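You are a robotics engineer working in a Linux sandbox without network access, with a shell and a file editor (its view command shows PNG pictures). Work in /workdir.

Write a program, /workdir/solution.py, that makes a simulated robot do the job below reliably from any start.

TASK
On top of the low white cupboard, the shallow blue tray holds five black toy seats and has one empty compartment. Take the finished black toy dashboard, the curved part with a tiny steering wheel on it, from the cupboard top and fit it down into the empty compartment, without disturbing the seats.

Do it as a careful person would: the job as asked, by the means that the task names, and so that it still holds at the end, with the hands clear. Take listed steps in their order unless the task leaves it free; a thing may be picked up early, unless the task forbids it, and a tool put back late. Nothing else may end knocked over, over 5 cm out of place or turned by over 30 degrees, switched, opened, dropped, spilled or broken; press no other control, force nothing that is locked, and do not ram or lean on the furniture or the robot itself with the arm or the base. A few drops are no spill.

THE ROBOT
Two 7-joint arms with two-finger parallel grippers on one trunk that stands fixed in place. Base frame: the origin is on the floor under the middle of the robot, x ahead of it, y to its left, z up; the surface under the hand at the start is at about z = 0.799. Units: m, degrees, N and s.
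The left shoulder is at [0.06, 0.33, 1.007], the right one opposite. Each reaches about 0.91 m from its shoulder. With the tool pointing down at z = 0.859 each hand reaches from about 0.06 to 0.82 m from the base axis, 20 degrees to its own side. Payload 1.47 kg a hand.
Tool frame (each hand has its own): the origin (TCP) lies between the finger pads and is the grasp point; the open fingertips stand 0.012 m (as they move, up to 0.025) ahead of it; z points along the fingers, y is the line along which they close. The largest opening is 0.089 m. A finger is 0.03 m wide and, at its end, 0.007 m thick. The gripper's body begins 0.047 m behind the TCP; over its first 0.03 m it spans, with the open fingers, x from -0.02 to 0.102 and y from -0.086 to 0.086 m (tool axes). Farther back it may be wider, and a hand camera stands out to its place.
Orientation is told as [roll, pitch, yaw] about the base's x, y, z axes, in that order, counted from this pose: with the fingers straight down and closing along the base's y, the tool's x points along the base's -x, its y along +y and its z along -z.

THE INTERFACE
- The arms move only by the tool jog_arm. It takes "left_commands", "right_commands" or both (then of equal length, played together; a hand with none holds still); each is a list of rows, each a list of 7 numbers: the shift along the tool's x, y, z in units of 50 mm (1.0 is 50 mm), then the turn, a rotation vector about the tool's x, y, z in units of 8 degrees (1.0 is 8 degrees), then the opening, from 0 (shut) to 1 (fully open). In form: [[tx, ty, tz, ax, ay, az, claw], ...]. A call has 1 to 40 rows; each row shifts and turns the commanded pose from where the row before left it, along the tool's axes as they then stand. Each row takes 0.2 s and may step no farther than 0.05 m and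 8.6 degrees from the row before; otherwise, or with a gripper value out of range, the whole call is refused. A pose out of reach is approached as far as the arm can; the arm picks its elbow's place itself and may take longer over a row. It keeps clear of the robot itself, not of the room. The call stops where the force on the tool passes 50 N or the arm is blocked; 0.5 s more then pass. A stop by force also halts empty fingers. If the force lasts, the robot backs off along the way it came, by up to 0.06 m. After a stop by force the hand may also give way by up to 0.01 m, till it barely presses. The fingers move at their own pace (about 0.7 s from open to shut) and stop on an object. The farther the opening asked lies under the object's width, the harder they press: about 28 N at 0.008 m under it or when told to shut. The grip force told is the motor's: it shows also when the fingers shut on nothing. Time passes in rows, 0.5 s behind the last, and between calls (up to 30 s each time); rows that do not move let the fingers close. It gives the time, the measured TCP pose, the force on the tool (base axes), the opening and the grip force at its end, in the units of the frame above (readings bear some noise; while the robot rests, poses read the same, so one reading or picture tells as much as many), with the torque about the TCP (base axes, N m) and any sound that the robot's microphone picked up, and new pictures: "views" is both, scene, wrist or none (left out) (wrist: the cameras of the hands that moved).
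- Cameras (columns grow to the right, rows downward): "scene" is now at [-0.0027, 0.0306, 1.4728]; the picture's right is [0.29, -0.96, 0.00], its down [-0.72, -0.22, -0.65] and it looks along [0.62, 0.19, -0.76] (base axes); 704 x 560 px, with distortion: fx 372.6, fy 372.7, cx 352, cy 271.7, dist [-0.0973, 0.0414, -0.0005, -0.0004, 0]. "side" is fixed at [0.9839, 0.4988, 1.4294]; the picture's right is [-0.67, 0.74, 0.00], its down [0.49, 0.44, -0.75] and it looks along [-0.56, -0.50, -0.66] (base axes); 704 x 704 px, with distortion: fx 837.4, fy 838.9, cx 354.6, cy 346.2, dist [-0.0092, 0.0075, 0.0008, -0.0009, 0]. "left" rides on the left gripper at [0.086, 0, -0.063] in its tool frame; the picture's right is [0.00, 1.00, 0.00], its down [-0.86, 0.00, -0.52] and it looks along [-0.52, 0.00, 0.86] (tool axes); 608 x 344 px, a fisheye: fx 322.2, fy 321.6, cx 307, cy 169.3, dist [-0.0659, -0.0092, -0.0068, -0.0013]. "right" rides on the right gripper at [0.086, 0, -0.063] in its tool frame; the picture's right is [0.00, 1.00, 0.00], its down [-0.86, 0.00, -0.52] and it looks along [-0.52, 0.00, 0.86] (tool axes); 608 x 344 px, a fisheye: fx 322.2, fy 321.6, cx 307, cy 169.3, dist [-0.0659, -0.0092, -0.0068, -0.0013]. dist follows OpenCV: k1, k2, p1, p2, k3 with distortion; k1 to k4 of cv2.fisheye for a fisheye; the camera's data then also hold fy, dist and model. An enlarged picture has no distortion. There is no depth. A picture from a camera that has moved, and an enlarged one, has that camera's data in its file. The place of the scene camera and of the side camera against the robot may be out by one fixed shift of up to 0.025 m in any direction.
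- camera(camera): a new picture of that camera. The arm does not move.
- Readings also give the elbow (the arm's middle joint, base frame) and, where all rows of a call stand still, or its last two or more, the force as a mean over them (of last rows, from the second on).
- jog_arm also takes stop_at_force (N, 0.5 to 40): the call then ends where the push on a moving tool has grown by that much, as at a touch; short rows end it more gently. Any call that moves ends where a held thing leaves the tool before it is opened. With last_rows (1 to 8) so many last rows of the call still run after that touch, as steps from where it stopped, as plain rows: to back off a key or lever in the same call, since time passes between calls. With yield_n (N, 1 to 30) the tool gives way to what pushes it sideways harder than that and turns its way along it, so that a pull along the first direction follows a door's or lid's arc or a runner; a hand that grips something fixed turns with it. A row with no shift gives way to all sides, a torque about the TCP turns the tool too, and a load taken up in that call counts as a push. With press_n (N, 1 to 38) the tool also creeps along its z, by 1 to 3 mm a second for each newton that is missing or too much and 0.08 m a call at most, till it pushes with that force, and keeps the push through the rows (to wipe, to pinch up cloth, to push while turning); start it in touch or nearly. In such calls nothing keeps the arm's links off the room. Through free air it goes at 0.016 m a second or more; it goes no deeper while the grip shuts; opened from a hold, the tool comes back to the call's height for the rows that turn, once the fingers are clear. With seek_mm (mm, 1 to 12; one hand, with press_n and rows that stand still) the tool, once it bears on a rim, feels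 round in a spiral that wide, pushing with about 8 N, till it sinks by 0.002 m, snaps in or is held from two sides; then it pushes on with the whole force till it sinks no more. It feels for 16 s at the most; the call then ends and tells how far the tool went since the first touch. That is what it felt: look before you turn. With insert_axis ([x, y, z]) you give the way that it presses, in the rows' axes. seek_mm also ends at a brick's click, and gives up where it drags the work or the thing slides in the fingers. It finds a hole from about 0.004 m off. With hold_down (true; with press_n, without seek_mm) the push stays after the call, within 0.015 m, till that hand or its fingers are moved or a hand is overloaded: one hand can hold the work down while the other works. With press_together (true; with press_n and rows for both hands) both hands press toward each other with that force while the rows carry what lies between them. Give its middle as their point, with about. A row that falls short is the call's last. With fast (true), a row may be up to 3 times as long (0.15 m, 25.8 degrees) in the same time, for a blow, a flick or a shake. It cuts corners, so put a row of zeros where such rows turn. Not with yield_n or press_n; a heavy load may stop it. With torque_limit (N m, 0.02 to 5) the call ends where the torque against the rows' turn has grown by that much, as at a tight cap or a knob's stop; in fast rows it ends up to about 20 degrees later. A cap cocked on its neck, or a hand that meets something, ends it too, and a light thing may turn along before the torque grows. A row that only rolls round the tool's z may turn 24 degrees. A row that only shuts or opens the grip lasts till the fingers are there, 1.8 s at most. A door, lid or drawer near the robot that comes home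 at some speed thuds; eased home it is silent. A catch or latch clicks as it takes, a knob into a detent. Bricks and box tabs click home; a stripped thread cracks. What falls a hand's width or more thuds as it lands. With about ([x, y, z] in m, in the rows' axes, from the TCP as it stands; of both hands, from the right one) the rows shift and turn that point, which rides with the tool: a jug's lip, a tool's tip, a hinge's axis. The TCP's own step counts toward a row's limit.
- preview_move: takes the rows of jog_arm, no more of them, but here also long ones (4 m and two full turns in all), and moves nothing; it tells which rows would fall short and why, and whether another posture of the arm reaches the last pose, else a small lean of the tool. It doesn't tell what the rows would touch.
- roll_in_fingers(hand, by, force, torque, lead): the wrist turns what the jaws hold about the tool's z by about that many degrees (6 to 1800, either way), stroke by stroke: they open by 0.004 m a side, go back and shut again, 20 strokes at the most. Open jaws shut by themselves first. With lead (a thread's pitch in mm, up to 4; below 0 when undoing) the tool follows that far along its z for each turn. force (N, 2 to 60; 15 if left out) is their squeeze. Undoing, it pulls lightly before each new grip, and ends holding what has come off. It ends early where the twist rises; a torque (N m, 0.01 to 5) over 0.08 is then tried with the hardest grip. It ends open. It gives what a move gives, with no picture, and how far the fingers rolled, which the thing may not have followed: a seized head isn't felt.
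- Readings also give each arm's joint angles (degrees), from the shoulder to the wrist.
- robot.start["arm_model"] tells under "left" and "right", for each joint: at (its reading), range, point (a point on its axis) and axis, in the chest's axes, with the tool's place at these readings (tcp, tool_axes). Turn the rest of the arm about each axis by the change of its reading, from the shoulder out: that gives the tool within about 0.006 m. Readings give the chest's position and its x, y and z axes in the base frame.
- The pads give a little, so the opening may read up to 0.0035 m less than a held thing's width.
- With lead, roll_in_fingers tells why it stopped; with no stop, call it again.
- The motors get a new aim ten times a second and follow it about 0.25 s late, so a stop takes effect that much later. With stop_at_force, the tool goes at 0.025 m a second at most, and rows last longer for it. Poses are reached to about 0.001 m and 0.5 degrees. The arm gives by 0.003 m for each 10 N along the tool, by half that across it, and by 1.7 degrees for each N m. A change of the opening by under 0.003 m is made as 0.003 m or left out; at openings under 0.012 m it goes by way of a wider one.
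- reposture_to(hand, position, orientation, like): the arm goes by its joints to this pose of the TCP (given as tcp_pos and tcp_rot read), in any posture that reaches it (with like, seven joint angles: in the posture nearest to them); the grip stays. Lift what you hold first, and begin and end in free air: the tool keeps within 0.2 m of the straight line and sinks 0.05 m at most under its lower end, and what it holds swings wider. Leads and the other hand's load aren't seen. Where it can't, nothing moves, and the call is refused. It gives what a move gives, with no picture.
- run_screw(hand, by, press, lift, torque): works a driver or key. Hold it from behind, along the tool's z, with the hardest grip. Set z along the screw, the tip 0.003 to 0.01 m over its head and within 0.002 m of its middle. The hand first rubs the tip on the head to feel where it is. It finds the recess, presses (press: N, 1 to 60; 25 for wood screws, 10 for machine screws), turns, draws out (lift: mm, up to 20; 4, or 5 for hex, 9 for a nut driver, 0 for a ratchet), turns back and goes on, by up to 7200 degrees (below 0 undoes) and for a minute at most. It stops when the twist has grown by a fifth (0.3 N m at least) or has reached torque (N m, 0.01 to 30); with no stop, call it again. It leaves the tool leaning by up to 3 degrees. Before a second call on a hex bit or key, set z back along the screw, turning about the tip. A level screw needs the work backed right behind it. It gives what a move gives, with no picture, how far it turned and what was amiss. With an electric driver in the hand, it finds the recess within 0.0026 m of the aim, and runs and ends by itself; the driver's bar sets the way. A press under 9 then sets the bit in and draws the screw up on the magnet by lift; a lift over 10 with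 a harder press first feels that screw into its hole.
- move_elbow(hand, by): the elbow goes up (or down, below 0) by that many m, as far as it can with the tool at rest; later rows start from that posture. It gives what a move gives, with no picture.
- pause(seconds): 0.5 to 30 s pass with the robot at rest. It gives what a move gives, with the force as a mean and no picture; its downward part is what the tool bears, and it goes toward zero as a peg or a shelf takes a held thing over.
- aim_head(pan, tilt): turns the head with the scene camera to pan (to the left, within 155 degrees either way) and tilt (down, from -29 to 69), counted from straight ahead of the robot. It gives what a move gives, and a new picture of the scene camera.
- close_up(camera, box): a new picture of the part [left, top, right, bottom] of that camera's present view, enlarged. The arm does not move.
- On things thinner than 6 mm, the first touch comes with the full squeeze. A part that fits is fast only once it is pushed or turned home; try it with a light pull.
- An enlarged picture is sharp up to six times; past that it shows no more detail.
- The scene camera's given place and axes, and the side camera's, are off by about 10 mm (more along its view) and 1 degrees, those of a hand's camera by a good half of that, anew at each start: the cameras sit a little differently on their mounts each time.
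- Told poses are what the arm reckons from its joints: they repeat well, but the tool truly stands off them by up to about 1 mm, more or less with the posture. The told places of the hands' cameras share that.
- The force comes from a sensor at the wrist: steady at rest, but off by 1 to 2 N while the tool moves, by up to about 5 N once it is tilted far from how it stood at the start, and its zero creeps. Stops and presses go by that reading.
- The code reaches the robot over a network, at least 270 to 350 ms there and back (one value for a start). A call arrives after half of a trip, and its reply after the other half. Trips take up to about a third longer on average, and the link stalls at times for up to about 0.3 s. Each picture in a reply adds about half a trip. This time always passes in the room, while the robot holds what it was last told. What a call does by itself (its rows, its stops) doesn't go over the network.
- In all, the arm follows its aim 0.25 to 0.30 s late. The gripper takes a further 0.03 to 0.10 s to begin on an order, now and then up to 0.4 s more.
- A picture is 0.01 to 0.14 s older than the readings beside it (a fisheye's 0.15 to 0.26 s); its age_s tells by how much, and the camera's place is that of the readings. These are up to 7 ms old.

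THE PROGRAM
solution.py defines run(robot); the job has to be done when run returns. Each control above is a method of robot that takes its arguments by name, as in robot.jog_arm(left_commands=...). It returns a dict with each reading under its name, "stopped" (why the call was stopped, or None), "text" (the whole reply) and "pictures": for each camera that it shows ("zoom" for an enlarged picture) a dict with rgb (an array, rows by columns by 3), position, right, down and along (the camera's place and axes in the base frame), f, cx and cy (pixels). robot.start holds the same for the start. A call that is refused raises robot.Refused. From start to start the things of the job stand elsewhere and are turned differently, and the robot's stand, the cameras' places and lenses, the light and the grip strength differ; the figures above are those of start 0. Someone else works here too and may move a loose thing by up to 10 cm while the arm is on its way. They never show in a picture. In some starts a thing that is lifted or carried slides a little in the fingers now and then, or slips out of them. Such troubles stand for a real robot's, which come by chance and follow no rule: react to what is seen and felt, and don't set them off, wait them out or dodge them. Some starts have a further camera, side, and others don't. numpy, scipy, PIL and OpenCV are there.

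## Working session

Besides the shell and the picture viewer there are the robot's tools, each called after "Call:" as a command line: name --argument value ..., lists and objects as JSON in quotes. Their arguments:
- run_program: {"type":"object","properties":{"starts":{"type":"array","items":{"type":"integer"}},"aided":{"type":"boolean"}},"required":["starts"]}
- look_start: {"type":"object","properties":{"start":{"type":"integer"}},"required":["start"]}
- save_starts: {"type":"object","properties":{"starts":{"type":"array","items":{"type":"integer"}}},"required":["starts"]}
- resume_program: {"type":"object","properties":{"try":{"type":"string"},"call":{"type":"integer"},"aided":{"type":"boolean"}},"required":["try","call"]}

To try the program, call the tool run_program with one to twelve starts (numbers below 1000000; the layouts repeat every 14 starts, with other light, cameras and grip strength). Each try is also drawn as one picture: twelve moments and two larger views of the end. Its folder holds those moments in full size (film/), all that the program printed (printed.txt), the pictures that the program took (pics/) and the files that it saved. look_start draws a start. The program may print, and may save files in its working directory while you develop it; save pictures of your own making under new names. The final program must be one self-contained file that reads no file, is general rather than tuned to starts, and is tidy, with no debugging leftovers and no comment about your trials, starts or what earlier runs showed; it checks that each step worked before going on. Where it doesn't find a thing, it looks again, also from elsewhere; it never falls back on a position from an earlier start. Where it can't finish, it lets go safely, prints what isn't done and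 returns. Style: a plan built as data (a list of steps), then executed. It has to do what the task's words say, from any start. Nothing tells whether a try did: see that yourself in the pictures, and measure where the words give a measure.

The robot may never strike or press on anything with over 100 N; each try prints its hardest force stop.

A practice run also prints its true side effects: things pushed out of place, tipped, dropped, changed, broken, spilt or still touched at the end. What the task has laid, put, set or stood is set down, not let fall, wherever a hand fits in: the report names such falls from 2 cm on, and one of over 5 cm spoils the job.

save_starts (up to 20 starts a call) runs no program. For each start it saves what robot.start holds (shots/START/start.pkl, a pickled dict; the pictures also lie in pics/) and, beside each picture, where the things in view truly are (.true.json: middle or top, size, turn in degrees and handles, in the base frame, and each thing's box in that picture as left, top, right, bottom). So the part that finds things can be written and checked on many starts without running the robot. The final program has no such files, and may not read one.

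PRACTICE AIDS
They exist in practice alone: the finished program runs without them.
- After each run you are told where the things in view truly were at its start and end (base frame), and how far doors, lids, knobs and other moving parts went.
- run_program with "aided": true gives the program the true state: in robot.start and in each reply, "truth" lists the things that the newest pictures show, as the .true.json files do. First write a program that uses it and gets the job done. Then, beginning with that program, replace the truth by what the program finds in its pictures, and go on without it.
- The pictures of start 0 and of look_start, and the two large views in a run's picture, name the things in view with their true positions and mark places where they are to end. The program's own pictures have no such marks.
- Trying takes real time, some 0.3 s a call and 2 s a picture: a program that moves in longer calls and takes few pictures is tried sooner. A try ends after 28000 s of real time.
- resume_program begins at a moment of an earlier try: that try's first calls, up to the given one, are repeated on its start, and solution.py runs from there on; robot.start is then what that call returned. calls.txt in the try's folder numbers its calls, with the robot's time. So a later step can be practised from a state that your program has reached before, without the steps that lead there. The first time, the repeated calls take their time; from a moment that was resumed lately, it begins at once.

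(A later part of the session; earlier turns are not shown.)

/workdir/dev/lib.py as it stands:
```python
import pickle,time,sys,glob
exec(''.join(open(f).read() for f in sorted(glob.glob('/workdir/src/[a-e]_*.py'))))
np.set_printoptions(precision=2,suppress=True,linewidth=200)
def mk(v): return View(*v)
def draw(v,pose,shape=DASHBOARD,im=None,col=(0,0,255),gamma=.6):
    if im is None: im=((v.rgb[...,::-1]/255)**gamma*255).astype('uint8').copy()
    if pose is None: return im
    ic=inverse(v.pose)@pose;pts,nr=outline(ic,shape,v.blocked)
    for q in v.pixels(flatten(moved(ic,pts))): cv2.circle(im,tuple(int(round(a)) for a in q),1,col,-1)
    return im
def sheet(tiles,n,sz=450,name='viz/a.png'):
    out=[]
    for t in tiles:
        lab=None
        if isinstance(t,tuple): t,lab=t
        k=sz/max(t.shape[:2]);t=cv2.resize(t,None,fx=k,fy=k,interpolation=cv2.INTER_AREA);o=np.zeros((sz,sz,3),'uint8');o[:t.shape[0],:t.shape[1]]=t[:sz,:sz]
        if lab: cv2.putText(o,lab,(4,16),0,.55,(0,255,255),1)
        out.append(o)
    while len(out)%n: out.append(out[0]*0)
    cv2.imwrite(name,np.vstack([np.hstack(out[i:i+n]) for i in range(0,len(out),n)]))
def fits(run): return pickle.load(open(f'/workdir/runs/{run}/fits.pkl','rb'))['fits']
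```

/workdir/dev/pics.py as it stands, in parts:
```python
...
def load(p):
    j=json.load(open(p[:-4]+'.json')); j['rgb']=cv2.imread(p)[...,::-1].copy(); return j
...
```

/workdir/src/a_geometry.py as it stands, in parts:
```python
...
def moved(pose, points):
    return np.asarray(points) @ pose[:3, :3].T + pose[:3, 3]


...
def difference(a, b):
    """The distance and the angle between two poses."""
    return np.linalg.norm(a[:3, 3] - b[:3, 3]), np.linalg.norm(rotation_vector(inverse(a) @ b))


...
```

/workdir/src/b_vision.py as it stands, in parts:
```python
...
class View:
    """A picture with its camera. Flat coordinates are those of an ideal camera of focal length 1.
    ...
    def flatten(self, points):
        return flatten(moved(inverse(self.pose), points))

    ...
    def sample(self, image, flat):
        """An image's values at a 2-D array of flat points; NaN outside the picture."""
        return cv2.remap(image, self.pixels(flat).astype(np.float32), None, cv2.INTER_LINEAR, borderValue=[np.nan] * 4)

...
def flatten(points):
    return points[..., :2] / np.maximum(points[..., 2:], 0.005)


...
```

```bash
cd /workdir; cat src/c_hand.py src/d_planner.py
```

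```text
# ---------------------------------------------------------------------------------------- robot

class Setback(Exception):
    """A step did not work."""


FULL_OPENING = 0.089
CLEAR_HEIGHT, ALOFT_HEIGHT = 0.17, 0.28  # above the cupboard top: for straight moves, and for swings
TOOL_AT_ZERO = np.diag([-1.0, 1.0, -1.0, 1.0])
CAMERA_IN_TOOL = shift(0.086, 0, -0.063) @ turn("xyz", [-31.1, 0, 90])


def tool_pose(reading, side):
    return shift(*reading[f"{side}_tcp_pos"]) @ turn("xyz", reading[f"{side}_tcp_rot"]) @ TOOL_AT_ZERO


def chest_pose(reading):
    return frame(reading["chest position"], np.transpose(reading["chest axes"]))


def pose_arguments(pose):
    angles = Rotation.from_matrix((pose @ TOOL_AT_ZERO)[:3, :3]).as_euler("xyz", degrees=True)
    return {"position": pose[:3, 3].tolist(), "orientation": angles.tolist()}


class Hand:
    """The left hand and its camera."""

    POSTURES = ([-55, 40, 65, 110, -40, 50, 0], [0, 0, 0, 110, 0, 55, 0])  # elbow out, elbow up

    def __init__(self, robot):
        self.robot, self.asked_opening, self.last_look = robot, FULL_OPENING, None
        self.mount = np.eye(4)      # corrects the camera's told pose
        self.offset = np.zeros(3)   # from the hand's told place to its place as the pictures tell it
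        self.take(robot.start)
        joints = moved(chest_pose(robot.start), robot.start["arm_model"]["left"]["point"])
        self.shoulder, elbow, wrist = joints[[0, 3, 5]]
        self.arm_length = np.linalg.norm(elbow - self.shoulder) + np.linalg.norm(wrist - elbow)
        self.wrist_in_tool = moved(inverse(self.pose), wrist)

    def spare_reach(self, tool):
        """How much farther than to this pose the arm could stretch."""
        shoulder, wrist = moved(inverse(tool), self.shoulder), self.wrist_in_tool
        return self.arm_length - np.hypot(np.hypot(*shoulder[:2]) - np.hypot(*wrist[:2]), shoulder[2] - wrist[2])

    def bearing(self, point):
        """The direction from the shoulder to a point."""
        return np.degrees(np.arctan2(point[1] - self.shoulder[1], point[0] - self.shoulder[0]))

    def rows(self, path, step, swing):
        poses = [self.pose]
        for goal in path:
            poses += between(poses[-1], goal, step, swing)
        steps = [inverse(a) @ b for a, b in zip(poses, poses[1:] + poses[-1:])]
        return [[*(s[:3, 3] / 0.05).tolist(), *(rotation_vector(s) / 8).tolist(), self.asked_opening / FULL_OPENING] for s in steps]

    def can_follow(self, path):
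        return "every row is in reach" in self.robot.preview_move(left_commands=self.rows(path, 0.3, 45))["text"]

    def jog(self, path, step=0.04, swing=8.0, touch=None):
        """Go through some poses in straight lines; with touch, stop at that many newtons."""
        rows = self.rows(path, step, swing)
        guard = {"stop_at_force": touch} if touch else {}
        for first in range(0, len(rows), 40):
            self.take(self.robot.jog_arm(left_commands=rows[first:first + 40], **guard))

    def move(self, *path, **manner):
        self.jog(path, **manner)
        if not near(self.pose, path[-1], 0.004, 2):
            raise Setback("the hand fell short of its goal")

    def rise_to(self, height):
        if self.pose[2, 3] < height - MM:
            self.jog([shift(z=height - self.pose[2, 3]) @ self.pose])

    def aloft(self, pose):
        """The pose lifted high above all things and drawn in to within easy reach."""
        out = (pose[:3, 3] - self.shoulder)[:2]
        return shift(*unit(out) * min(0.6 - np.linalg.norm(out), 0), NOMINAL_TOP + ALOFT_HEIGHT - pose[2, 3]) @ pose

    def reposture(self, pose, like=POSTURES[0]):
        """Take a fresh posture above a pose. The tool may swing wide and sink meanwhile, so it is lifted first."""
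        self.rise_to(NOMINAL_TOP + CLEAR_HEIGHT)
        self.jog([self.aloft(self.pose)])
        self.take(self.robot.reposture_to(hand="left", like=list(like), **pose_arguments(self.aloft(pose))))

    def line_up(self, path):
        """Hover over the start of a path, in a posture from which the arm can go the whole way."""
        hover = shift(z=CLEAR_HEIGHT - 0.02) @ path[0]
        for like in self.POSTURES:
            self.reposture(hover, like)
            if self.can_follow([hover, *path]):
                self.move(hover)
                return
        raise Setback("the arm cannot go the whole way")

    def set_opening(self, opening):
        self.asked_opening = min(opening, FULL_OPENING)
        self.take(self.robot.jog_arm(left_commands=[[0, 0, 0, 0, 0, 0, self.asked_opening / FULL_OPENING]] * 3))

    def take(self, reply):
        self.pose = shift(*self.offset) @ tool_pose(reply, "left")
        self.opening, self.squeeze = reply["left_gripper_width"], reply["left_gripper_force"]
        if reply["stopped"]:
            raise Setback(f"the arm stopped: {reply['stopped']}")

    def aim(self, target, distance, tilt=0.0, roll=0.0):
        """Point the camera roughly at a target, tilted away from the shoulder, changing posture if need be."""
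        camera = shift(*target) @ turn("ZY", [self.bearing(target), 180 - tilt]) @ turn("z", roll - 90) @ shift(z=-distance)
        goal = camera @ inverse(CAMERA_IN_TOOL)
        self.rise_to(NOMINAL_TOP + CLEAR_HEIGHT)
        self.jog([goal])
        if not near(self.pose, goal, 0.03, 12):
            self.reposture(goal)
            self.jog([goal])

    def look(self):
        self.last_look = self.view(self.robot.camera(camera="left"), "left")
        return self.last_look

    def zoom(self, part, margin):
        """An enlarged picture of the dashboard at this pose and of a margin round it."""
        view, in_camera = self.last_look, inverse(self.pose @ CAMERA_IN_TOOL @ self.mount) @ part
        middle = view.pixels(flatten(moved(in_camera, DASHBOARD_CORNERS.mean(axis=0))))
        size = np.array(view.rgb.shape[1::-1])
        half = np.minimum(max(view.picture["f"] * (0.03 + margin) / in_camera[2, 3], 50), size / 2)
        middle = np.clip(middle, half, size - half)
        corners = np.r_[middle - half, middle + half].round().astype(int).tolist()
        return self.view(self.robot.close_up(camera="left", box=corners), "zoom")

    def view(self, reply, name):
        """A picture also gives the freshest reading of the hand's pose."""
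        pose = told_pose(reply["pictures"][name]) @ inverse(CAMERA_IN_TOOL)
        self.pose, self.offset = pose, self.offset + (pose - self.pose)[:3, 3]
        return View(reply["pictures"][name], self.mount, self.pose, self.opening)


# ------------------------------------------------------------------------------------- planning

PICK_OPENING, RELEASE_GAIN = 0.072, 0.006
BITE = 0.006        # how far the pads reach down past the spots where they hold the dashboard
RIM_GAP = 0.001     # from the pads to the tray's rim as they let go
CARRY_LIFT = 0.026
HAND_AT_PICK, HAND_AT_PLACE = skin(hand_shape(PICK_OPENING)), skin(hand_shape(UPRIGHT.width + RELEASE_GAIN))
HAND_SHUT, PADS_SHUT = skin(hand_shape(0)), skin(pad_shape(0), MM)


def leaning(heading, pitch, opening):
    """The tool with the fingers leaning toward a heading, the camera above them and their lowest corners at the origin."""
    return turn("ZYX", [heading, -pitch, 180]) @ shift(0.015, 0, -fingertip(opening))


def grip_pose(lie, heading, pitch):
    """The tool in the dashboard's frame, with one corner of each pad beside an end."""
    corner = shift(-BITE / np.tan(np.radians(2 * pitch)), 0, -BITE)
    return inverse(lie.pose) @ shift(*lie.contact) @ turn("z", heading) @ corner @ leaning(0, pitch, lie.width)


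def pose_merit(hand, tool, clearance):
    """How well a tool pose keeps clear of things and within reach; minus infinity if it does not."""
    reach = hand.spare_reach(tool)
    twist = (np.degrees(np.arctan2(tool[1, 2], tool[0, 2])) - hand.bearing(tool[:3, 3]) + 180) % 360 - 180
    if clearance < 0 or reach < 0.01 or abs(twist) > 115:
        return -np.inf
    return 0.6 * min(clearance / MM, 12) + 0.1 * min(reach / MM, 50) - 0.03 * max(abs(twist) - 70, 0)


def best_of(options):
    """Of some (merit, choice) pairs the best; the choice is None if none will do."""
    return max([(-np.inf, None), *options], key=lambda option: option[0])


def best_placing(room, hand, lie, held):
    """The merit and the tool pose for letting go into the empty compartment of a dashboard held so.

    The dashboard has the most play when it lies a little askew, so several yaws are weighed.
    """
    options, pads = [], np.vstack(pad_shape(lie.width))
    for flip, yaw in itertools.product((0, 180), range(-22, 23, 2)):
        part = turn("z", flip + yaw) @ lie.pose
        middle, half_size = footprint(part)
        play = (CELL_HALF_SIZE - half_size).min()
        tool = room.tray @ room.cell @ shift(*-middle) @ part @ inverse(held)
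        fall = room.tray[2, 3] + RIM + RIM_GAP - moved(tool, pads)[:, 2].min()
        tool = shift(z=fall) @ tool
        if play > MM and fall < 0.017:
            options.append((pose_merit(hand, tool, room.clearance(moved(tool, HAND_AT_PLACE))) + 4 * play / MM, tool))
    return best_of(options)


def best_grip(room, hand, part):
    """The grip that best suits both the dashboard's place and the compartment, or None."""
    options, lie = [], lie_of(part)
    for side, skew, pitch in itertools.product((90, -90), lie.skews, (35, 42, 49, 55)):
        grip = grip_pose(lie, side + skew, pitch)
        points = moved(part @ grip, HAND_AT_PICK)
        merit = pose_merit(hand, part @ grip, min(room.clearance(points), room.tray_clearance(points) - MM))
        merit += best_placing(room, hand, lie, inverse(grip))[0]
        options.append((merit - 0.2 * abs(skew) - 0.03 * abs(pitch - 42), grip))
    return best_of(options)[1]


def staging_pose(room, placing, held):
    """A pose short of the compartment, at carrying height, with the held dashboard over the bare top."""
    tool = shift(z=room.top + CARRY_LIFT - lowest(placing @ held)) @ placing
    poses = [shift(*-unit(tool[:2, 2]) * distance) @ tool for distance in np.arange(0.04, 0.15, 0.005)]
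    return max(poses, key=lambda pose: min(room.bare_around(moved(pose @ held, DASHBOARD_CORNERS)), 0.02))


def carry_route(room, start, goal, held):
    """Poses from start to goal that keep the hand clear and the dashboard over the bare top."""
    def margin(poses):
        return min(min(room.clearance(moved(pose, HAND_AT_PLACE)) - 0.004,
                       room.bare_around(moved(pose @ held, DASHBOARD_CORNERS))) for pose in poses)

    spin = rotation_vector(inverse(start) @ goal)
    middle = shift(*(goal - start)[:3, 3] / 2) @ start
    detours = sorted(itertools.product(np.arange(-2, 3) * 0.05, repeat=2), key=np.linalg.norm)
    wanted, routes = min(0.004, margin([start, goal]) - MM), []
    for detour, share in itertools.product(detours, (0.5, 0, 1)):
        via = shift(*detour) @ middle @ nudge([0, 0, 0, *spin * share])
        routes.append((margin(between(start, via) + between(via, goal)), [via, goal]))
        if routes[-1][0] >= wanted:
            break
    return best_of(routes)[1]


def ways_clear(room, part):
    """The level shifts of the dashboard that leave it the most room."""
    ways = [turn("z", yaw)[:2, 0] * 0.03 for yaw in range(0, 360, 30)]
    return sorted(ways, key=lambda way: -room.bare_around(moved(shift(*way) @ part, DASHBOARD_CORNERS)))[:5]


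def push_stroke(room, hand, part, way):
    """The merit and the first and last tool pose for pushing the dashboard some way with the shut fingers.

    The fingers skim the rim, or dip below it for a better hold; the stroke then ends short of the next wall.
    A steep leading face is best, as one that overhangs pins the dashboard to the tray and drags both.
    """
    points, along = moved(part, DASHBOARD_SKIN), unit([*way, 0])
    pads, advances, options = [ConvexHull(np.vstack(pad_shape(0)))], np.arange(-0.06, 0.06, MM)[:, None, None] * along, []
    manners = (8, 12, 14.5, 16.5), range(-24, 25, 8), range(-60, 61, 20), (25, 50)
    for height, offset, heading, pitch in itertools.product(*manners):
        spot = footprint(part)[0] + np.array([-along[1], along[0]]) * offset * MM
        tool = shift(*spot, room.top + height * MM) @ leaning(hand.bearing(spot) + heading, pitch, 0)
        touched = covered(pads, moved(inverse(tool), points - advances[:80]))
        meet = touched.any(axis=1).argmax()
        hold = (points[touched[:meet + 4].any(axis=0), 2].max(initial=0) - room.top) / MM - height
        ahead = advances[max(meet - 3, 0):meet + round(np.linalg.norm(way) / MM) + 1]
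        free = ahead[np.minimum.accumulate(room.tray_clearance(moved(tool, PADS_SHUT) + ahead)) > 0.7 * MM, 0]
        if hold > 0 and len(free) > 5:
            stroke = [shift(*free[0]) @ tool, shift(*free[-1]) @ tool]
            merit = min(pose_merit(hand, pose, room.clearance(moved(pose, HAND_SHUT))) for pose in stroke)
            overhang = max(-face[2] * (face @ along) / np.hypot(*face[:2]) for face in (tool[:3, 2], -tool[:3, 0]))
            merit += 4 * min(hold, 3) + 12 * len(free) / len(ahead) - 10 * overhang - 0.15 * abs(offset)
            options.append((merit, stroke))
    return best_of(options)
```

```bash
cd /workdir; cat src/e_job.py; cat dev/hook.py; cat dev/brief.sh dev/sum.sh
```

```text
# -------------------------------------------------------------------------------------- the job

class Job:
    """The steps of the job and what they have found out. A step raises Setback if it did not work."""

    HEAD_AIMS = ((0, 43), (25, 43), (-25, 43), (0, 58), (0, 30))                            # pan, tilt
    TRAY_VIEWS = ((0.30, 20, 0), (0.34, 35, 70), (0.34, 35, -70))                           # distance, tilt, roll
    TOP_VIEWS = ((-0.24, -0.03), (-0.17, 0.13), (-0.18, -0.18), (-0.1, 0.26), (0.0, 0.14))  # spots, from the tray
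    CELL_VIEWS = (((0.28, 0, 0), (0.33, 40, 0)), ((0.28, 10, 40), (0.33, 30, -40)))         # pairs, as for the tray

    def __init__(self, robot):
        self.robot, self.hand = robot, Hand(robot)
        self.tray = self.cell = self.room = None
        self.part = None                   # the dashboard as last seen
        self.lie = self.held = None        # how it lay when taken; its pose in the tool's frame while held
        self.grip = self.placing = None    # the tool in the dashboard's frame; the tool as it lets go
        self.views, self.way_back, self.surveys = [], [], 0

    def clear_the_view(self):
        """Raise the right forearm about its elbow, which stays where it is, and draw the left hand aside."""
        start = self.robot.start
        arm, bend = start["arm_model"]["right"], np.array([0, 0, 0, -40, 0, 0, 0])
        elbow, swing = chest_pose(start) @ shift(*arm["point"][3]), np.multiply(arm["axis"][3], bend[3])
        raised = elbow @ nudge([0, 0, 0, *swing]) @ inverse(elbow) @ tool_pose(start, "right")
        self.hand.take(self.robot.reposture_to(hand="right", like=(arm["at"] + bend).tolist(), **pose_arguments(raised)))
        self.hand.reposture(shift(0.45, 0.33) @ leaning(0, 20, FULL_OPENING))

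    def spot_the_tray(self):
        for pan, tilt in self.HEAD_AIMS:
            self.tray = find_tray(View(self.robot.aim_head(pan=pan, tilt=tilt)["pictures"]["scene"]))
            if self.tray is not None:
                return
        raise Setback("no blue tray is in sight")

    def survey(self):
        """Calibrate the hand camera on the tray, find the empty compartment and map the cupboard top.

        Each further survey looks at one more spot.
        """
        hand, views = self.hand, []
        self.surveys += 1
        hand.set_opening(FULL_OPENING)
        for distance, tilt, roll in self.TRAY_VIEWS:
            hand.aim(self.tray[:3, 3], distance, tilt, roll)
            views.append(hand.look())
            seen = find_tray(views[-1])
            self.tray = self.tray if seen is None else seen
        for spot in self.TOP_VIEWS[:1 + self.surveys]:
            hand.aim(self.tray[:3, 3] + (*spot, 0), 0.36)
            views.append(hand.look())
        hand.mount, self.tray, support = calibrate(views, self.tray)
        if support < 0.6:
            raise Setback("the tray's outline does not fit the pictures")
        cell = find_empty_cell(views[0], self.tray)
        if cell is None:
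            raise Setback("no compartment stands out as empty")
        self.room, self.views = Room(views, self.tray, cell), views

    def spot_the_dashboard(self):
        part, support = best_fit(find_dashboard(view, self.room, WORK_MIDDLE, 0.4) for view in self.views)
        if support < 0.35:
            raise Setback("it is not in sight on the bare top")
        self.part = part

    def measure_the_dashboard(self):
        """Look from above where it was last seen, and follow it if it has been moved."""
        hand = self.hand
        for _ in range(3):
            expected = self.part[:3, 3]
            hand.aim(expected, 0.28)
            view = hand.look()
            self.part, support = find_dashboard(view, self.room, expected, 0.17)
            if support < 0.35:
                break
            if np.linalg.norm(self.part[:2, 3] - expected[:2]) < 0.04:
                self.part, support = find_dashboard(hand.zoom(self.part, 0.03), self.room, self.part[:3, 3], 0.06)
                if support < 0.7:
                    break
                self.room = Room(self.views + [view], self.tray, self.room.cell, self.part)
                return
        raise Setback("the dashboard is not where it was seen")

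    def reach_for_it(self):
        """Choose a grip that suits the whole way to the compartment, and hover over it."""
        hand, room = self.hand, self.room
        self.lie, self.grip = lie_of(self.part), best_grip(room, hand, self.part)
        if self.grip is None:
            self.push_it(ways_clear(room, self.part))
            raise Setback("it lay too close to other things, and has been pushed clear")
        pick, held = self.part @ self.grip, inverse(self.grip)
        lifted, placing = shift(z=CARRY_LIFT) @ pick, best_placing(room, hand, self.lie, held)[1]
        hand.set_opening(PICK_OPENING)
        hand.line_up([pick, lifted, *carry_route(room, lifted, staging_pose(room, placing, held), held), placing])

    def take_it(self):
        """Come down in stages, measuring the dashboard anew at each, then close on its ends and lift it.

        The fingers close only a little past its width, so that they cannot fling it should it slip.
        """
        hand = self.hand
        for height in (0.06, 0.02, 0.0):
            hand.move(shift(z=height) @ self.part @ self.grip, touch=5 if height < 0.05 else None)
            part, support = fit_lying([hand.zoom(self.part, 0.015)], self.part, [5, 3, 2, 1.5])
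            if support < 0.6 or not near(part, self.part, 0.008 if height else 0.003, 6):
                raise Setback("the dashboard has been moved")
            self.part = part
        self.held, self.way_back = inverse(hand.pose) @ self.part, []
        for pinch in (0.004, 0.0072):
            hand.set_opening(self.lie.width - pinch)
            if hand.squeeze > 10:
                break
        self.check_the_grip()
        hand.move(shift(z=CARRY_LIFT) @ hand.pose, step=0.01)
        self.measure_in_hand()

    def carry_it(self):
        """Carry it low over the bare top to a spot short of the tray, and see how it sits in the fingers."""
        self.plan_the_placing()
        start = self.hand.pose
        route = carry_route(self.room, start, staging_pose(self.room, self.placing, self.held), self.held)
        self.hand.move(*route, step=0.02, swing=6)
        self.way_back = [*route[::-1], start]
        self.measure_in_hand()

    def measure_the_tray(self, views=None):
        tray, support = fit_pose(views or [self.hand.look()], TRAY, self.tray, [10, 10, 0.3, 0.001, 0.001, 3], [10, 5, 2, 2])
        if support < 0.5 or not near(tray, self.tray, 0.015, 6):
            raise Setback("the tray is not where it was seen")
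        self.tray = self.room.tray = tray

    def fit_it_in(self):
        """Lower it into the mouth of the compartment, and let go once it is seen to be in line with it."""
        hand, hover = self.hand, shift(z=0.006)
        self.plan_the_placing()
        hand.move(at_height_of(hand.pose, self.placing), step=0.02)
        hand.move(hover @ self.placing, touch=5)
        self.measure_the_tray()
        for _ in range(6):
            steady = self.watch_in_hand()
            self.plan_the_placing()
            if steady and near(hand.pose, self.placing, 0.001, 1):
                hand.set_opening(hand.opening + RELEASE_GAIN)
                self.part, self.held = hand.pose @ self.held, None
                hand.move(shift(z=0.04) @ hand.pose, step=0.015)
                return
            above = hover @ self.placing
            detour = [] if near(hand.pose, self.placing, 0.002, 2) else [at_height_of(above, hand.pose), above]
            hand.move(*detour, self.placing, touch=5)
        raise Setback("the dashboard does not come into line with the compartment")

    def see_it_seated(self):
        """Check that it lies on the compartment's floor. If it hangs on the rim, ease it in, or else off the tray."""
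        room = self.room
        for _ in range(6):
            self.inspect_the_cell()
            cell, lie = self.tray @ room.cell, lie_of(self.part).pose
            corners, way_in = moved(self.part, DASHBOARD_CORNERS), cell[:2, 3] - footprint(self.part)[0]
            if (corners - moved(cell @ lie, DASHBOARD_CORNERS))[:, 2].max() < 0.0035:
                if np.linalg.norm(way_in) < 0.008:
                    return
                raise Setback("the dashboard lies beside the tray")
            if room.off_tray(corners[corners[:, 2].argmin()]) > 0:
                self.push_it(ways_clear(room, self.part))
            else:
                downhill = unit((self.part @ inverse(lie))[:2, 2])
                self.push_it([way_in + 0.003 * downhill])
        raise Setback("the dashboard stays caught on the rim")

    def withdraw(self):
        self.hand.rise_to(NOMINAL_TOP + CLEAR_HEIGHT)
        self.hand.jog([self.hand.aloft(self.hand.pose)])

    def check_the_grip(self):
        if abs(self.hand.opening - self.lie.width) > 0.003 or self.hand.squeeze < 5:
            raise Setback("the dashboard is not held by its ends")

    def measure_in_hand(self):
        """Measure how it sits in the fingers, against the white cupboard top."""
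        hand = self.hand
        self.check_the_grip()
        view = hand.zoom(hand.pose @ self.held, 0.008)
        part, support = fit_pose([view], DASHBOARD, hand.pose @ self.held, [4, 4, 1, 6, 3, 8], [5, 3, 2, 1.2, 1.2])
        if support < 0.6:
            raise Setback("the dashboard has shifted in the fingers")
        self.held = inverse(hand.pose) @ part

    def watch_in_hand(self):
        """Over the tray, tell whether it still sits in the fingers as last measured; if not, note how it sits now."""
        hand = self.hand
        self.check_the_grip()
        view = hand.zoom(hand.pose @ self.held, 0.008)
        part, support = fit_faint([view], hand.pose @ self.held, [2, 2, 0.5, 2, 2, 4])
        if support < 0.35:
            raise Setback("the dashboard has shifted in the fingers")
        steady = near(part, hand.pose @ self.held, 0.001, 4)
        if not steady:
            self.held = inverse(hand.pose) @ part
        return steady

    def plan_the_placing(self):
        placing = best_placing(self.room, self.hand, self.lie, self.held)[1]
        if placing is None:
            raise Setback("the dashboard cannot go in as it is held")
        self.placing = placing

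    def inspect_the_cell(self):
        """Find the dashboard in the compartment or tipped on a rim; failing that, look again from elsewhere."""
        hand = self.hand
        hand.rise_to(NOMINAL_TOP + CLEAR_HEIGHT)
        hand.set_opening(FULL_OPENING)
        for pair in self.CELL_VIEWS:
            cell, views, zooms = self.tray @ self.room.cell, [], []
            for manner in pair:
                hand.aim(cell[:3, 3], *manner)
                views.append(hand.look())
                zooms.append(hand.zoom(cell, 0.03))
            self.measure_the_tray(views)
            part = find_on_tray(zooms, self.room)
            if part is not None:
                self.part = part
                return
        raise Setback("the dashboard is not on the tray")

    def push_it(self, ways):
        """Push the dashboard lightly, by whichever of some shifts suits the fingers best."""
        hand = self.hand
        stroke = best_of(push_stroke(self.room, hand, self.part, way) for way in ways)[1]
        if stroke is None:
            raise Setback("the fingers cannot get at the dashboard")
        hand.set_opening(0)
        hand.line_up(stroke)
        hand.move(shift(z=0.025) @ stroke[0])
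        with contextlib.suppress(Setback):
            hand.move(*stroke, step=0.002, touch=2)
        hand.move(between(hand.pose, stroke[0], step=0.003)[0], shift(z=0.04) @ stroke[0])

    def let_go_safely(self):
        """Set down what is still held where it was picked up, open the fingers and lift the hand clear."""
        hand = self.hand
        if self.held is not None:
            with contextlib.suppress(Setback, self.robot.Refused):
                if hand.squeeze > 5 and self.way_back:
                    hand.rise_to(self.way_back[0][2, 3])
                    hand.jog(self.way_back, step=0.02, swing=6)
                if hand.squeeze > 5:
                    gap = lowest(hand.pose @ self.held) - self.room.top - MM
                    hand.jog([shift(z=-max(gap, 0)) @ hand.pose], touch=5)
            self.part, self.held = hand.pose @ self.held, None
            with contextlib.suppress(Setback, self.robot.Refused):
                hand.set_opening(self.lie.width + RELEASE_GAIN)
        with contextlib.suppress(Setback, self.robot.Refused):
            hand.rise_to(NOMINAL_TOP + CLEAR_HEIGHT)


Step = collections.namedtuple("Step", "name action fallback")  # the fallback names the step to go on from after a setback

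PLAN = [
    Step("clear the view", Job.clear_the_view, fallback="clear the view"),
    Step("spot the tray", Job.spot_the_tray, fallback="clear the view"),
    Step("survey the cupboard top", Job.survey, fallback="clear the view"),
    Step("spot the dashboard", Job.spot_the_dashboard, fallback="see it seated"),
    Step("measure the dashboard", Job.measure_the_dashboard, fallback="survey the cupboard top"),
    Step("reach for it", Job.reach_for_it, fallback="survey the cupboard top"),
    Step("take it", Job.take_it, fallback="measure the dashboard"),
    Step("carry it to the tray", Job.carry_it, fallback="measure the dashboard"),
    Step("measure the tray", Job.measure_the_tray, fallback="survey the cupboard top"),
    Step("fit it into the compartment", Job.fit_it_in, fallback="see it seated"),
    Step("see it seated", Job.see_it_seated, fallback="measure the dashboard"),
    Step("withdraw the hand", Job.withdraw, fallback="withdraw the hand"),
]
MAX_SETBACKS = 12


def run(robot):
    job, names = Job(robot), [step.name for step in PLAN]
    index = setbacks = 0
    while index < len(PLAN):
        step = PLAN[index]
        try:
            step.action(job)
            index += 1
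        except (Setback, robot.Refused) as trouble:
            print(f"Could not {step.name}: {trouble}")
            job.let_go_safely()
            setbacks += 1
            if setbacks > MAX_SETBACKS:
                print("Not done:", ", ".join(names[index:]))
                return
            index = names.index(step.fallback)
    print("Done: the dashboard lies in the compartment.")


# ---- development hook (not part of the final program)
import pickle, time, traceback
np.set_printoptions(precision=1, suppress=True, linewidth=220)
LOG = open('log.txt', 'w'); FITS = []; STATE = dict(truth={}, job=None, step='')
def log(*a): print(*a, file=LOG, flush=True)
def fmt(p): return f"{p[:3,3]*1e3} {Rotation.from_matrix(p[:3,:3]).as_euler('xyz',degrees=True)}"
def true_part():
    d = STATE['truth'].get('finished toy dashboard')
    return None if d is None else (d['centre'], d['yaw'], d['tilt'])
class Spy:
    def __init__(s, r): s.r = r; s.start = r.start; s.Refused = r.Refused; s.note(r.start)
    def note(s, o):
        for t in o.get('truth', []) or []: STATE['truth'][t['name']] = t
    def __getattr__(s, name):
        def call(**kw):
            o = getattr(s.r, name)(**kw); s.note(o)
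            if name == 'preview_move': log('  preview', o['text'][:300].replace('\n', ' '))
            elif name in ('jog_arm', 'reposture_to'):
                log(f"  {name[:3]} t={o['clock']} n={len(kw.get('left_commands', []))} {np.array(o['left_tcp_pos'])*1e3} q={np.round(o['left_joint angles']).astype(int)} e={np.round(np.array(o['left_elbow'])*1e3).astype(int)} w={o['left_gripper_width']*1e3:.1f} g={o['left_gripper_force']} F={o['left_force']}", o['stopped'] or '', *[l for l in o['text'].split('\n') if 'sound' in l.lower() or 'heard' in l.lower()])
            return o
        return call
def _pack(v): return (v.picture, inverse(v.told)@v.pose, v.tool, v.opening)
def _note(views, tray, guess, p, s, faint=False):
    log(f"  fit {'tray' if tray else 'faint' if faint else 'part'} s={s:.2f} {fmt(p)} d={fmt(inverse(guess)@p)}", '' if tray else true_part())
    FITS.append(dict(step=STATE['step'], views=[_pack(v) for v in views], tray=tray, guess=guess, pose=p, support=s, truth=true_part(), traypose=STATE['job'].tray, cell=STATE['job'].room and STATE['job'].room.cell))
_fit_pose, _fit_faint = fit_pose, fit_faint
def fit_pose(views, shape, guess, spread, reaches):
    p, s = _fit_pose(views, shape, guess, spread, reaches)
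    if (views[0].picture.get('model') != 'fisheye') != (shape is TRAY): _note(views, shape is TRAY, guess, p, s)
    return p, s
def fit_faint(views, guess, spread):
    p, s = _fit_faint(views, guess, spread); j = STATE['job']
    if len(views) == 1: _note(views, False, guess, p, s, True); log('    off placing', fmt(inverse(j.placing) @ j.hand.pose), 'in cell', footprint(inverse(j.tray @ j.room.cell) @ p)[0]*1e3, 'depth %.1f' % ((j.tray[2,3]+RIM-lowest(p))*1e3))
    else: STATE.setdefault('all', []).append((p, s, guess))
    return p, s
_find_on_tray = find_on_tray
def find_on_tray(views, room):
    cell = room.tray @ room.cell
    STATE['all'] = []; t = time.time(); p = _find_on_tray(views, room); A = STATE['all']
    k = [i for i, a in enumerate(A) if a[0] is p]; k = k[0] if k else int(np.argmax([a[1] for a in A]))
    _note(views, False, A[k][2], A[k][0], A[k][1], True); FITS[-1]['guesses'] = None
    log('    found' if p is not None else '    NONE', k, 'cpu %.1f' % (time.time()-t), 'in cell', fmt(inverse(cell) @ A[k][0]), 'tray', fmt(room.tray))
    return p
_best_grip = best_grip
def best_grip(room, hand, part):
    t = time.time(); g = _best_grip(room, hand, part)
    if g is not None:
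        pl = best_placing(room, hand, lie_of(part), inverse(g))[1]
        log(f"  grip head={np.degrees(np.arctan2(g[1,2],g[0,2])):.0f} pitch={np.degrees(np.arccos(-g[2,2])):.0f} pickhead={np.degrees(np.arctan2((part@g)[1,2],(part@g)[0,2])):.0f} clear={room.clearance(moved(part@g,HAND_AT_PICK))*1e3:.1f} reach={hand.spare_reach(part@g)*1e3:.0f} | placehead={np.degrees(np.arctan2(pl[1,2],pl[0,2])):.0f} clear={room.clearance(moved(pl,HAND_AT_PLACE))*1e3:.1f} reach={hand.spare_reach(pl)*1e3:.0f} cpu={time.time()-t:.1f}")
    return g
_push_stroke = push_stroke
def push_stroke(room, hand, part, way):
    t = time.time(); m, r = _push_stroke(room, hand, part, way); log('  push', way*1e3, r and (round(float(m),1), fmt(r[0]), (r[1]-r[0])[:2,3]*1e3, round(float(moved(r[0],HAND_SHUT)[:,2].min()-room.top)*1e3,1)), f'cpu={time.time()-t:.1f}'); return m, r
def wrap(f):
    def g(job):
        STATE['job'] = job; STATE['step'] = f.__name__; log(f.__name__)
        try: getattr(job, f.__name__)()
        except Setback as e: log('  SETBACK', e); raise
    g.__name__ = f.__name__; g.__doc__ = f.__doc__
    return g
_w = {}
PLAN = [s._replace(action=wrap(s.action)) for s in PLAN]
_run = run
def run(robot):
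    try: _run(Spy(robot))
    except Exception: log(traceback.format_exc()); raise
    finally:
        j = STATE['job']
        pickle.dump(dict(fits=FITS, views=[_pack(v) for v in j.views], tray=j.tray, cell=j.room and j.room.cell), open('fits.pkl', 'wb'))
def next_case(name, cases):
    "each try takes the next case of a list"
    import os
    for i in range(1000):
        try: os.close(os.open(f'/workdir/dev/cases/{name}_{i}', os.O_CREAT | os.O_EXCL)); return cases[i % len(cases)]
        except FileExistsError: pass
#!/bin/bash
# brief.sh run from-step [lines]
awk "/^$2/{c++} c>=1" /workdir/runs/$1/log.txt | grep -v "preview\|^  rep" | sed -E 's/ q=\[[^]]*\] e=\[[^]]*\]//; s/ +/ /g; s/\[ /[/g' | head -${3:-30} | cut -c1-190
#!/bin/bash
# last n runs: found poses and pushes
for r in $(ls /workdir/runs | tail -$1); do echo == $r; grep -E "^ +(found|NONE)|SETBACK|stopped" /workdir/runs/$r/log.txt | sed -E 's/ +/ /g; s/\[ /[/g; s/ q=\[[^]]*\] e=\[[^]]*\]//; s/found [0-9]+ cpu [0-9.]+ in cell//' | head -${2:-9} | cut -c1-130; done
```

```bash
cd /workdir; cat dev/t_cal5.py; echo ------; cat dev/t_cal6.py; echo -----; cat dev/t_cal2.py; ls runs | tail -50 | tr '\n' ' '; ls runs/*/fits.pkl | wc -l; cat start0/pics/000_left.json
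```

```text
import sys; A=sys.argv[1:]; sys.argv=['x','99']; exec(open('dev/t_cal3.py').read()); T=[]
for run in A:
    V=survey_views(run); tray=seed(V); m=nudge(calibrate2(V,tray,[(0,[30,20,12,8,5]),(1,[10,8,6,4,3,3])])[-1][0]); v=V[0]; v.set_mount(m,False)
    print(run,v.picture['f'],v.picture['fy'],v.picture['cx'],v.picture['cy'],v.picture['dist'])
    im=cv2.resize(((v.rgb[...,::-1]/255)**.5*255).astype('uint8'),None,fx=4,fy=4,interpolation=cv2.INTER_CUBIC)
    ic=inverse(v.pose)@v.tool;pts,nr=outline(ic,pad_shape(v.opening),v.blocked); Q=v.pixels(flatten(moved(ic,pts)))*4+1.5
    for q in Q: cv2.circle(im,tuple(int(round(a)) for a in q),2,(0,0,255),-1)
    T.append(im[800:1376,400:2000][::1])
cv2.imwrite('viz/a.png',cv2.resize(np.vstack(T),None,fx=.8,fy=.8,interpolation=cv2.INTER_AREA))
------
import sys; A=sys.argv[1:]; sys.argv=['x','99']; exec(open('dev/t_cal3.py').read())
from scipy.optimize import least_squares
def refine(V,m,tray,free):
    # unknowns: mount 6, tray x y z yaw, lens f% cx cy(px) 
    u=np.zeros(13); lens=np.zeros(3); P0=[dict(v.picture) for v in V]
    for it,reach in enumerate([6,4,3,2,2]):
        M=[]
        for v,p0 in zip(V,P0):
            v.picture=dict(p0,f=p0['f']*(1+lens[0]/100),fy=p0['fy']*(1+lens[0]/100),cx=p0['cx']+lens[1],cy=p0['cy']+lens[2]); v.set_mount(m,False)
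            for isp,shape,pose in ((0,TRAY,tray),(1,pad_shape(v.opening),v.tool)):
                v.set_mount(m,not isp); ic=inverse(v.pose)@pose; pts,nr,ed,tr=match_edges(v,ic,shape,reach*MM)
                if len(pts)==0: continue
                k=tr>.2; px=v.pixels(ed[k]); n=v.pixels(ed[k]+nr[k]*1e-3)-px; t=v.pixels(ed[k]+nr[k][:,::-1]*(1,-1)*1e-3)-px; n=t[:,::-1]*(1,-1); n/=np.linalg.norm(n,axis=1,keepdims=True)
                M.append((v,p0,isp,pts[k],px,n))
        def res(u,split=False):
            L=lens+u[10:]*free; out=[[],[]]
            for v,p0,isp,pts,px,n in M:
                v.picture=dict(p0,f=p0['f']*(1+L[0]/100),fy=p0['fy']*(1+L[0]/100),cx=p0['cx']+L[1],cy=p0['cy']+L[2])
                pose=v.tool if isp else tray@nudge([*u[6:9],0,0,u[9]])
                out[isp].append(((v.pixels(flatten(moved(inverse(v.told@m@nudge(u[:6]))@pose,pts)))-px)*n).sum(1))
            out=[np.concatenate(o) for o in out]
            return out if split else np.r_[out[0],out[1]*.5,u*.01]
        u=least_squares(res,np.zeros(13),loss='soft_l1',f_scale=.7,diff_step=None).x; r=res(u,True)
        m=m@nudge(u[:6]); tray=tray@nudge([*u[6:9],0,0,u[9]]); lens=lens+u[10:]*free
    for v,p0 in zip(V,P0): v.picture=p0
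    return m6(m),tray[2,3]*1e3,lens,[np.median(abs(x)) for x in r]
for run in A:
    V=survey_views(run); m,tray,s=calibrate(V,seed(V))
    for free in ((0,0,0),(1,0,0),(1,1,1)):
        o=refine(V,m,tray,np.array(free)); print(run[4:],o[0].round(1),'z %.1f'%o[1],o[2].round(1),np.round(o[3],2))
-----
exec(open('dev/pics.py').read())
def m6(m): return np.r_[m[:3,3]*1e3,rotation_vector(m)]
def survey_views(run):
    P=[p for p in sorted(glob.glob(f'/workdir/runs/{run}/pics/*_left.png')) if '000_' not in p][:5]; V=[]
    for p in P:
        j=load(p); V.append(View(j,np.eye(4),told_pose(j)@inverse(CAMERA_IN_TOOL),.0887))
    return V
def seed(V):
    t=None
    for v in V[:3]:
        s=find_tray(v); t=t if s is None else s
    return t
if __name__=='__main__':
    V=survey_views(sys.argv[1]); tray=seed(V); print([None if find_tray(v) is None else find_tray(v)[:2,3]*1e3 for v in V])
    m,tray,s=calibrate(V,tray); print(m6(m),tray[:3,3]*1e3,s); T=[]
    for v in V:
        im=draw(v,tray,TRAY,gamma=1); v.set_mount(m,False); T.append(draw(v,v.tool,pad_shape(.0887),im,(0,255,0)))
    cv2.imwrite('viz/a.png',np.vstack([np.hstack(T[:3]),np.hstack(T[3:]+[T[0]*0])]))
013_start46 013_start47 014_start48 014_start49 014_start50 014_start51 014_start52 014_start53 014_start54 014_start55 014_start56 014_start57 014_start58 014_start59 015_start20 015_start41 015_start44 015_start45 015_start57 015_start59 016_start57 017_start57 018_start57 019_start44 019_start50 019_start52 019_start57 019_start59 019_start60 020_start44 021_start61 021_start62 021_start63 021_start64 021_start65 021_start66 021_start67 021_start68 021_start69 021_start70 021_start71 021_start72 022_start62 023_start62 024_start62 025_start61 026_start65 027_start67 028_start67 029_start69 91
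{"position": [0.4631, 0.3782, 1.0741], "right": [-0.0011, 1.0, 0.0007], "down": [0.8557, 0.0006, 0.5175], "along": [0.5175, 0.0012, -0.8557], "f": 322.2, "cx": 307.0, "cy": 169.3, "fy": 321.6, "dist": [-0.0659, -0.0092, -0.0068, -0.0013], "model": "fisheye", "age_s": 0.217}
```

```bash
cd /workdir; cat dev/t_cal3.py; echo ----; cat dev/t_cal4.py; echo ----; cat dev/pics.py; ls runs/021_start67/pics | head -60 | tr '\n' ' '
```

```text
__name__='x'; exec(open('dev/t_cal2.py').read()); cv2.setNumThreads(1)
def calibrate2(views,tray,stages,verbose=False):
    def camera(unknowns, view): return inverse(view.told @ mount @ nudge(unknowns))
    def tray_pose(unknowns): return tray @ nudge([*unknowns[6:9], 0, 0, unknowns[9]])
    on_tray = [(view, TRAY, lambda u, view=view: camera(u, view) @ tray_pose(u)) for view in views]
    on_pads = [(view, pad_shape(view.opening), lambda u, view=view: camera(u, view) @ view.tool) for view in views]
    mount = np.eye(4); out=[]
    for pads, reaches in stages:
        for view in views: view.set_mount(mount, with_pads=not pads)
        unknowns, support = fit_outlines(on_tray+on_pads*pads, [6, 6, 6, 1, 1, 1, 20, 20, 0.5, 5], reaches)
        mount, tray = mount @ nudge(unknowns), tray_pose(unknowns); out.append((m6(mount),support))
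    return out
runs=sorted(glob.glob('runs/01[459]*')+glob.glob('runs/021*'))
if len(sys.argv)==1:
    V=survey_views('021_start67')
    for m,s in calibrate2(V,seed(V),[(0,[30,20,12,8,5]),(0,[5,4]),(0,[4,3]),(1,[5,4,3,3]),(1,[8,6,4,3]),(1,[3,3])]): print(m,round(s,2))
else:
  for run in runs[int(sys.argv[1])::2]:
    V=survey_views(run[5:]); o=calibrate2(V,seed(V),[(0,[30,20,12,8,5]),(1,[5,4,3,3]),(1,[8,6,4,3,3])])
    print(run[5:],'%.2f %.2f %.2f'%tuple(x[1] for x in o),'%.1f %.1f'%(np.linalg.norm((o[0][0]-o[2][0])[:3]),np.linalg.norm((o[1][0]-o[2][0])[:3])),end=' | ')
----
import sys; A=sys.argv[1:]; sys.argv=['x','99']; exec(open('dev/t_cal3.py').read())
for run in A:
    V=survey_views(run); tray=seed(V)
    for name,st in (('t',[(0,[30,20,12,8,5])]),('tp',[(0,[30,20,12,8,5]),(1,[10,8,6,4,3,3])])):
        m=nudge(calibrate2(V,tray,st)[-1][0]); out=[]
        for v in V:
            v.set_mount(m); p,s=fit_pose([v],TRAY,tray,[20,20,.001,.001,.001,5],[20,10,5,3,3]); out.append(np.r_[p[:2,3]*1e3,np.degrees(np.arctan2(p[1,0],p[0,0]))])
        out=np.array(out); print(run,name,m6(m),'per view tray',(out-out.mean(0)).round(1).tolist())
    for v in V:
        v.set_mount(m,False); p,s=fit_pose([v],pad_shape(v.opening),v.tool,[3,3,3,1,1,1],[4,3,2,1.5]); print('    pads',m6(inverse(v.tool)@p),round(s,2))
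----
exec(open('/workdir/dev/lib.py').read())
import json,os
def load(p):
    j=json.load(open(p[:-4]+'.json')); j['rgb']=cv2.imread(p)[...,::-1].copy(); return j
class FakeRobot:
    def __init__(s,n): s.start=pickle.load(open(f'/workdir/shots/{n%14}/start.pkl','rb'))
def rebuild(run,k=0):
    "the k-th survey of a run: hand, views, tray, room"
    hand=Hand(FakeRobot(int(run.split('start')[1])))
    P=[p for p in sorted(glob.glob(f'/workdir/runs/{run}/pics/*_left.png')) if '000_' not in p][k:k+6]
    views=[]
    for p in P:
        j=load(p); views.append(View(j,np.eye(4),told_pose(j)@inverse(CAMERA_IN_TOOL),.0887))
    tray=find_tray(views[2]); hand.mount,tray,s=calibrate(views[:5],tray); views[5].set_mount(hand.mount)
    return hand,views,tray,Room(views,tray)
def roomim(room,views=None):
    im=np.zeros(room.taken.shape+(3,),'uint8'); im[room.surface]=200; im[room.to_tall+room.OVERHANG<0]=(0,0,255); im[room.to_low<0]=(0,200,255); im[room.tray]=(255,100,0)
    return im
def crop(im): return np.ascontiguousarray(im[140:430,140:580][::-1,::-1])
def fk(start,q,side='left'):
    m=start['arm_model'][side];T=np.eye(4)
    for a,p,ax,at in zip(q,m['point'],m['axis'],m['at']):
        T=T@shift(*p)@nudge([0,0,0,*np.multiply(ax,a-at)])@shift(*-np.array(p))
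    return chest_pose(start)@T@frame(m['tcp'],np.transpose(m['tool_axes']))
000_left.json 000_left.png 000_right.json 000_right.png 000_scene.json 000_scene.png 000_side.json 000_side.png 005_scene.json 005_scene.png 008_left.json 008_left.png 011_left.json 011_left.png 014_left.json 014_left.png 016_left.json 016_left.png 019_left.json 019_left.png 021_left.json 021_left.png 023_zoom.json 023_zoom.png 032_zoom.json 032_zoom.png 035_zoom.json 035_zoom.png 037_zoom.json 037_zoom.png 041_zoom.json 041_zoom.png 043_zoom.json 043_zoom.png 045_left.json 045_left.png 047_left.json 047_left.png 056_zoom.json 056_zoom.png 059_zoom.json 059_zoom.png 060_left.json 060_left.png 077_zoom.json 077_zoom.png 079_zoom.json 079_zoom.png 080_left.json 080_left.png 096_zoom.json 096_zoom.png 098_zoom.json 098_zoom.png 099_left.json 099_left.png 103_left.json 103_left.png 106_left.json 106_left.png 
```

```bash
cd /workdir; cat > dev/t_zc.py <<'E'
exec(open('dev/pics.py').read())
for run in sorted(glob.glob('runs/021*')+glob.glob('runs/019*')+glob.glob('runs/014*')):
    P=sorted(glob.glob(run+'/pics/*.png')); out=[]
    for a,b in zip(P,P[1:]):
        if a.endswith('_left.png') and b.endswith('_zoom.png'):
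            A,B=View(load(a)),View(load(b))
            if difference(A.told,B.told)[0]>.0005: continue
            h,w=B.rgb.shape[:2]; s=B.picture['f']/322/2
            u,v=np.meshgrid(np.arange(0,w-1,s),np.arange(0,h-1,s)); flat=np.dstack([(u-B.picture['cx'])/B.picture['f'],(v-B.picture['cy'])/B.picture['f']])
            zb=cv2.remap(cv2.GaussianBlur(B.rgb,(0,0),s*1.2),u.astype('f4'),v.astype('f4'),1).mean(-1)
            pts=moved(B.told,np.dstack([flat,np.ones_like(u)]))
            za=np.nan_to_num(A.sample(A.rgb,A.flatten(pts))).mean(-1).astype('f4')
            W=np.eye(2,3,dtype='f4')
            try:
                d,_=cv2.phaseCorrelate(za,zb,cv2.createHanningWindow(za.shape[::-1],cv2.CV_32F)); W[:,2]=d
                cc,W=cv2.findTransformECC(za,zb,W,cv2.MOTION_AFFINE,(3,50,1e-5),None,3)
            except Exception as e: continue
            c=np.array([za.shape[1]/2,za.shape[0]/2,1]); d=(W@c-c[:2])/2
            out.append('%.1f,%.1f s%.1f%% (%.2f)'%(*d,(np.sqrt(np.linalg.det(W[:,:2]))-1)*100,cc))
    print(run[5:],out[:3])
E
python3 dev/t_zc.py
```

```text
014_start48 ['0.6,0.6 s-0.5% (0.99)', '0.7,0.7 s-0.6% (0.99)', '0.7,0.6 s-0.7% (0.99)']
014_start49 ['0.4,0.5 s-0.2% (0.99)', '0.2,0.4 s0.2% (1.00)', '0.6,0.7 s0.0% (0.99)']
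014_start50 ['0.7,0.5 s0.2% (0.99)', '0.6,0.5 s0.3% (0.99)', '0.8,0.5 s0.2% (0.99)']
014_start51 ['0.5,0.7 s-0.7% (0.99)', '0.5,0.7 s-0.6% (0.99)', '0.6,0.7 s-0.7% (0.99)']
014_start52 ['0.5,0.5 s-0.0% (1.00)', '0.4,0.5 s-0.5% (0.99)', '0.3,0.4 s-0.3% (1.00)']
014_start53 ['0.8,0.5 s-0.2% (0.98)', '0.6,0.4 s-0.3% (0.98)', '0.7,0.5 s-0.0% (0.99)']
014_start54 ['0.6,0.3 s0.1% (0.98)', '0.7,0.3 s-0.0% (0.98)', '0.5,0.2 s0.0% (0.98)']
014_start55 ['0.5,0.6 s-0.4% (1.00)', '0.4,0.6 s-0.5% (0.99)', '0.4,0.6 s-0.4% (1.00)']
014_start56 ['0.7,0.5 s-0.2% (0.99)', '0.6,0.5 s0.0% (0.99)', '0.6,0.5 s-0.1% (0.99)']
014_start57 ['0.5,0.7 s-0.8% (0.99)', '0.7,0.7 s0.7% (0.99)', '0.8,0.3 s0.7% (0.99)']
014_start58 ['0.4,0.4 s-0.3% (0.99)', '0.4,0.5 s-0.1% (0.99)', '0.3,0.5 s-0.4% (0.99)']
014_start59 ['0.8,0.7 s-0.2% (0.99)', '0.7,0.6 s-0.4% (0.99)', '0.4,0.8 s-0.5% (0.98)']
019_start44 ['0.7,0.4 s-0.2% (0.99)']
019_start50 ['1.3,0.2 s0.7% (0.75)']
019_start52 ['0.5,0.5 s-0.0% (1.00)', '0.6,0.2 s0.1% (0.83)']
019_start57 ['0.7,0.6 s-0.9% (0.99)', '-0.1,-1.4 s-1.0% (0.86)']
019_start59 ['0.7,0.3 s-0.1% (0.99)', '0.4,0.6 s-0.7% (0.98)', '0.8,0.6 s0.4% (0.82)']
019_start60 ['0.8,0.1 s0.2% (1.00)', '0.9,0.3 s0.1% (0.82)']
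021_start61 ['1.0,0.4 s-0.8% (0.99)']
021_start62 ['0.7,0.5 s-0.0% (0.99)']
021_start63 ['0.7,0.5 s-0.2% (0.99)']
021_start64 ['1.6,0.9 s0.3% (0.99)']
021_start65 ['0.5,0.8 s-0.7% (0.99)']
021_start66 ['0.5,0.6 s-0.5% (1.00)', '0.9,0.5 s0.5% (0.99)']
021_start67 ['0.7,0.5 s-0.2% (0.98)', '0.6,0.5 s-0.6% (0.99)']
021_start68 ['0.6,0.4 s-0.0% (0.99)']
021_start69 ['0.3,0.7 s-0.5% (0.99)']
021_start70 ['0.6,0.7 s-0.1% (0.99)']
021_start71 ['0.6,0.7 s-0.7% (0.99)']
021_start72 ['0.6,0.4 s-0.1% (0.99)']
```

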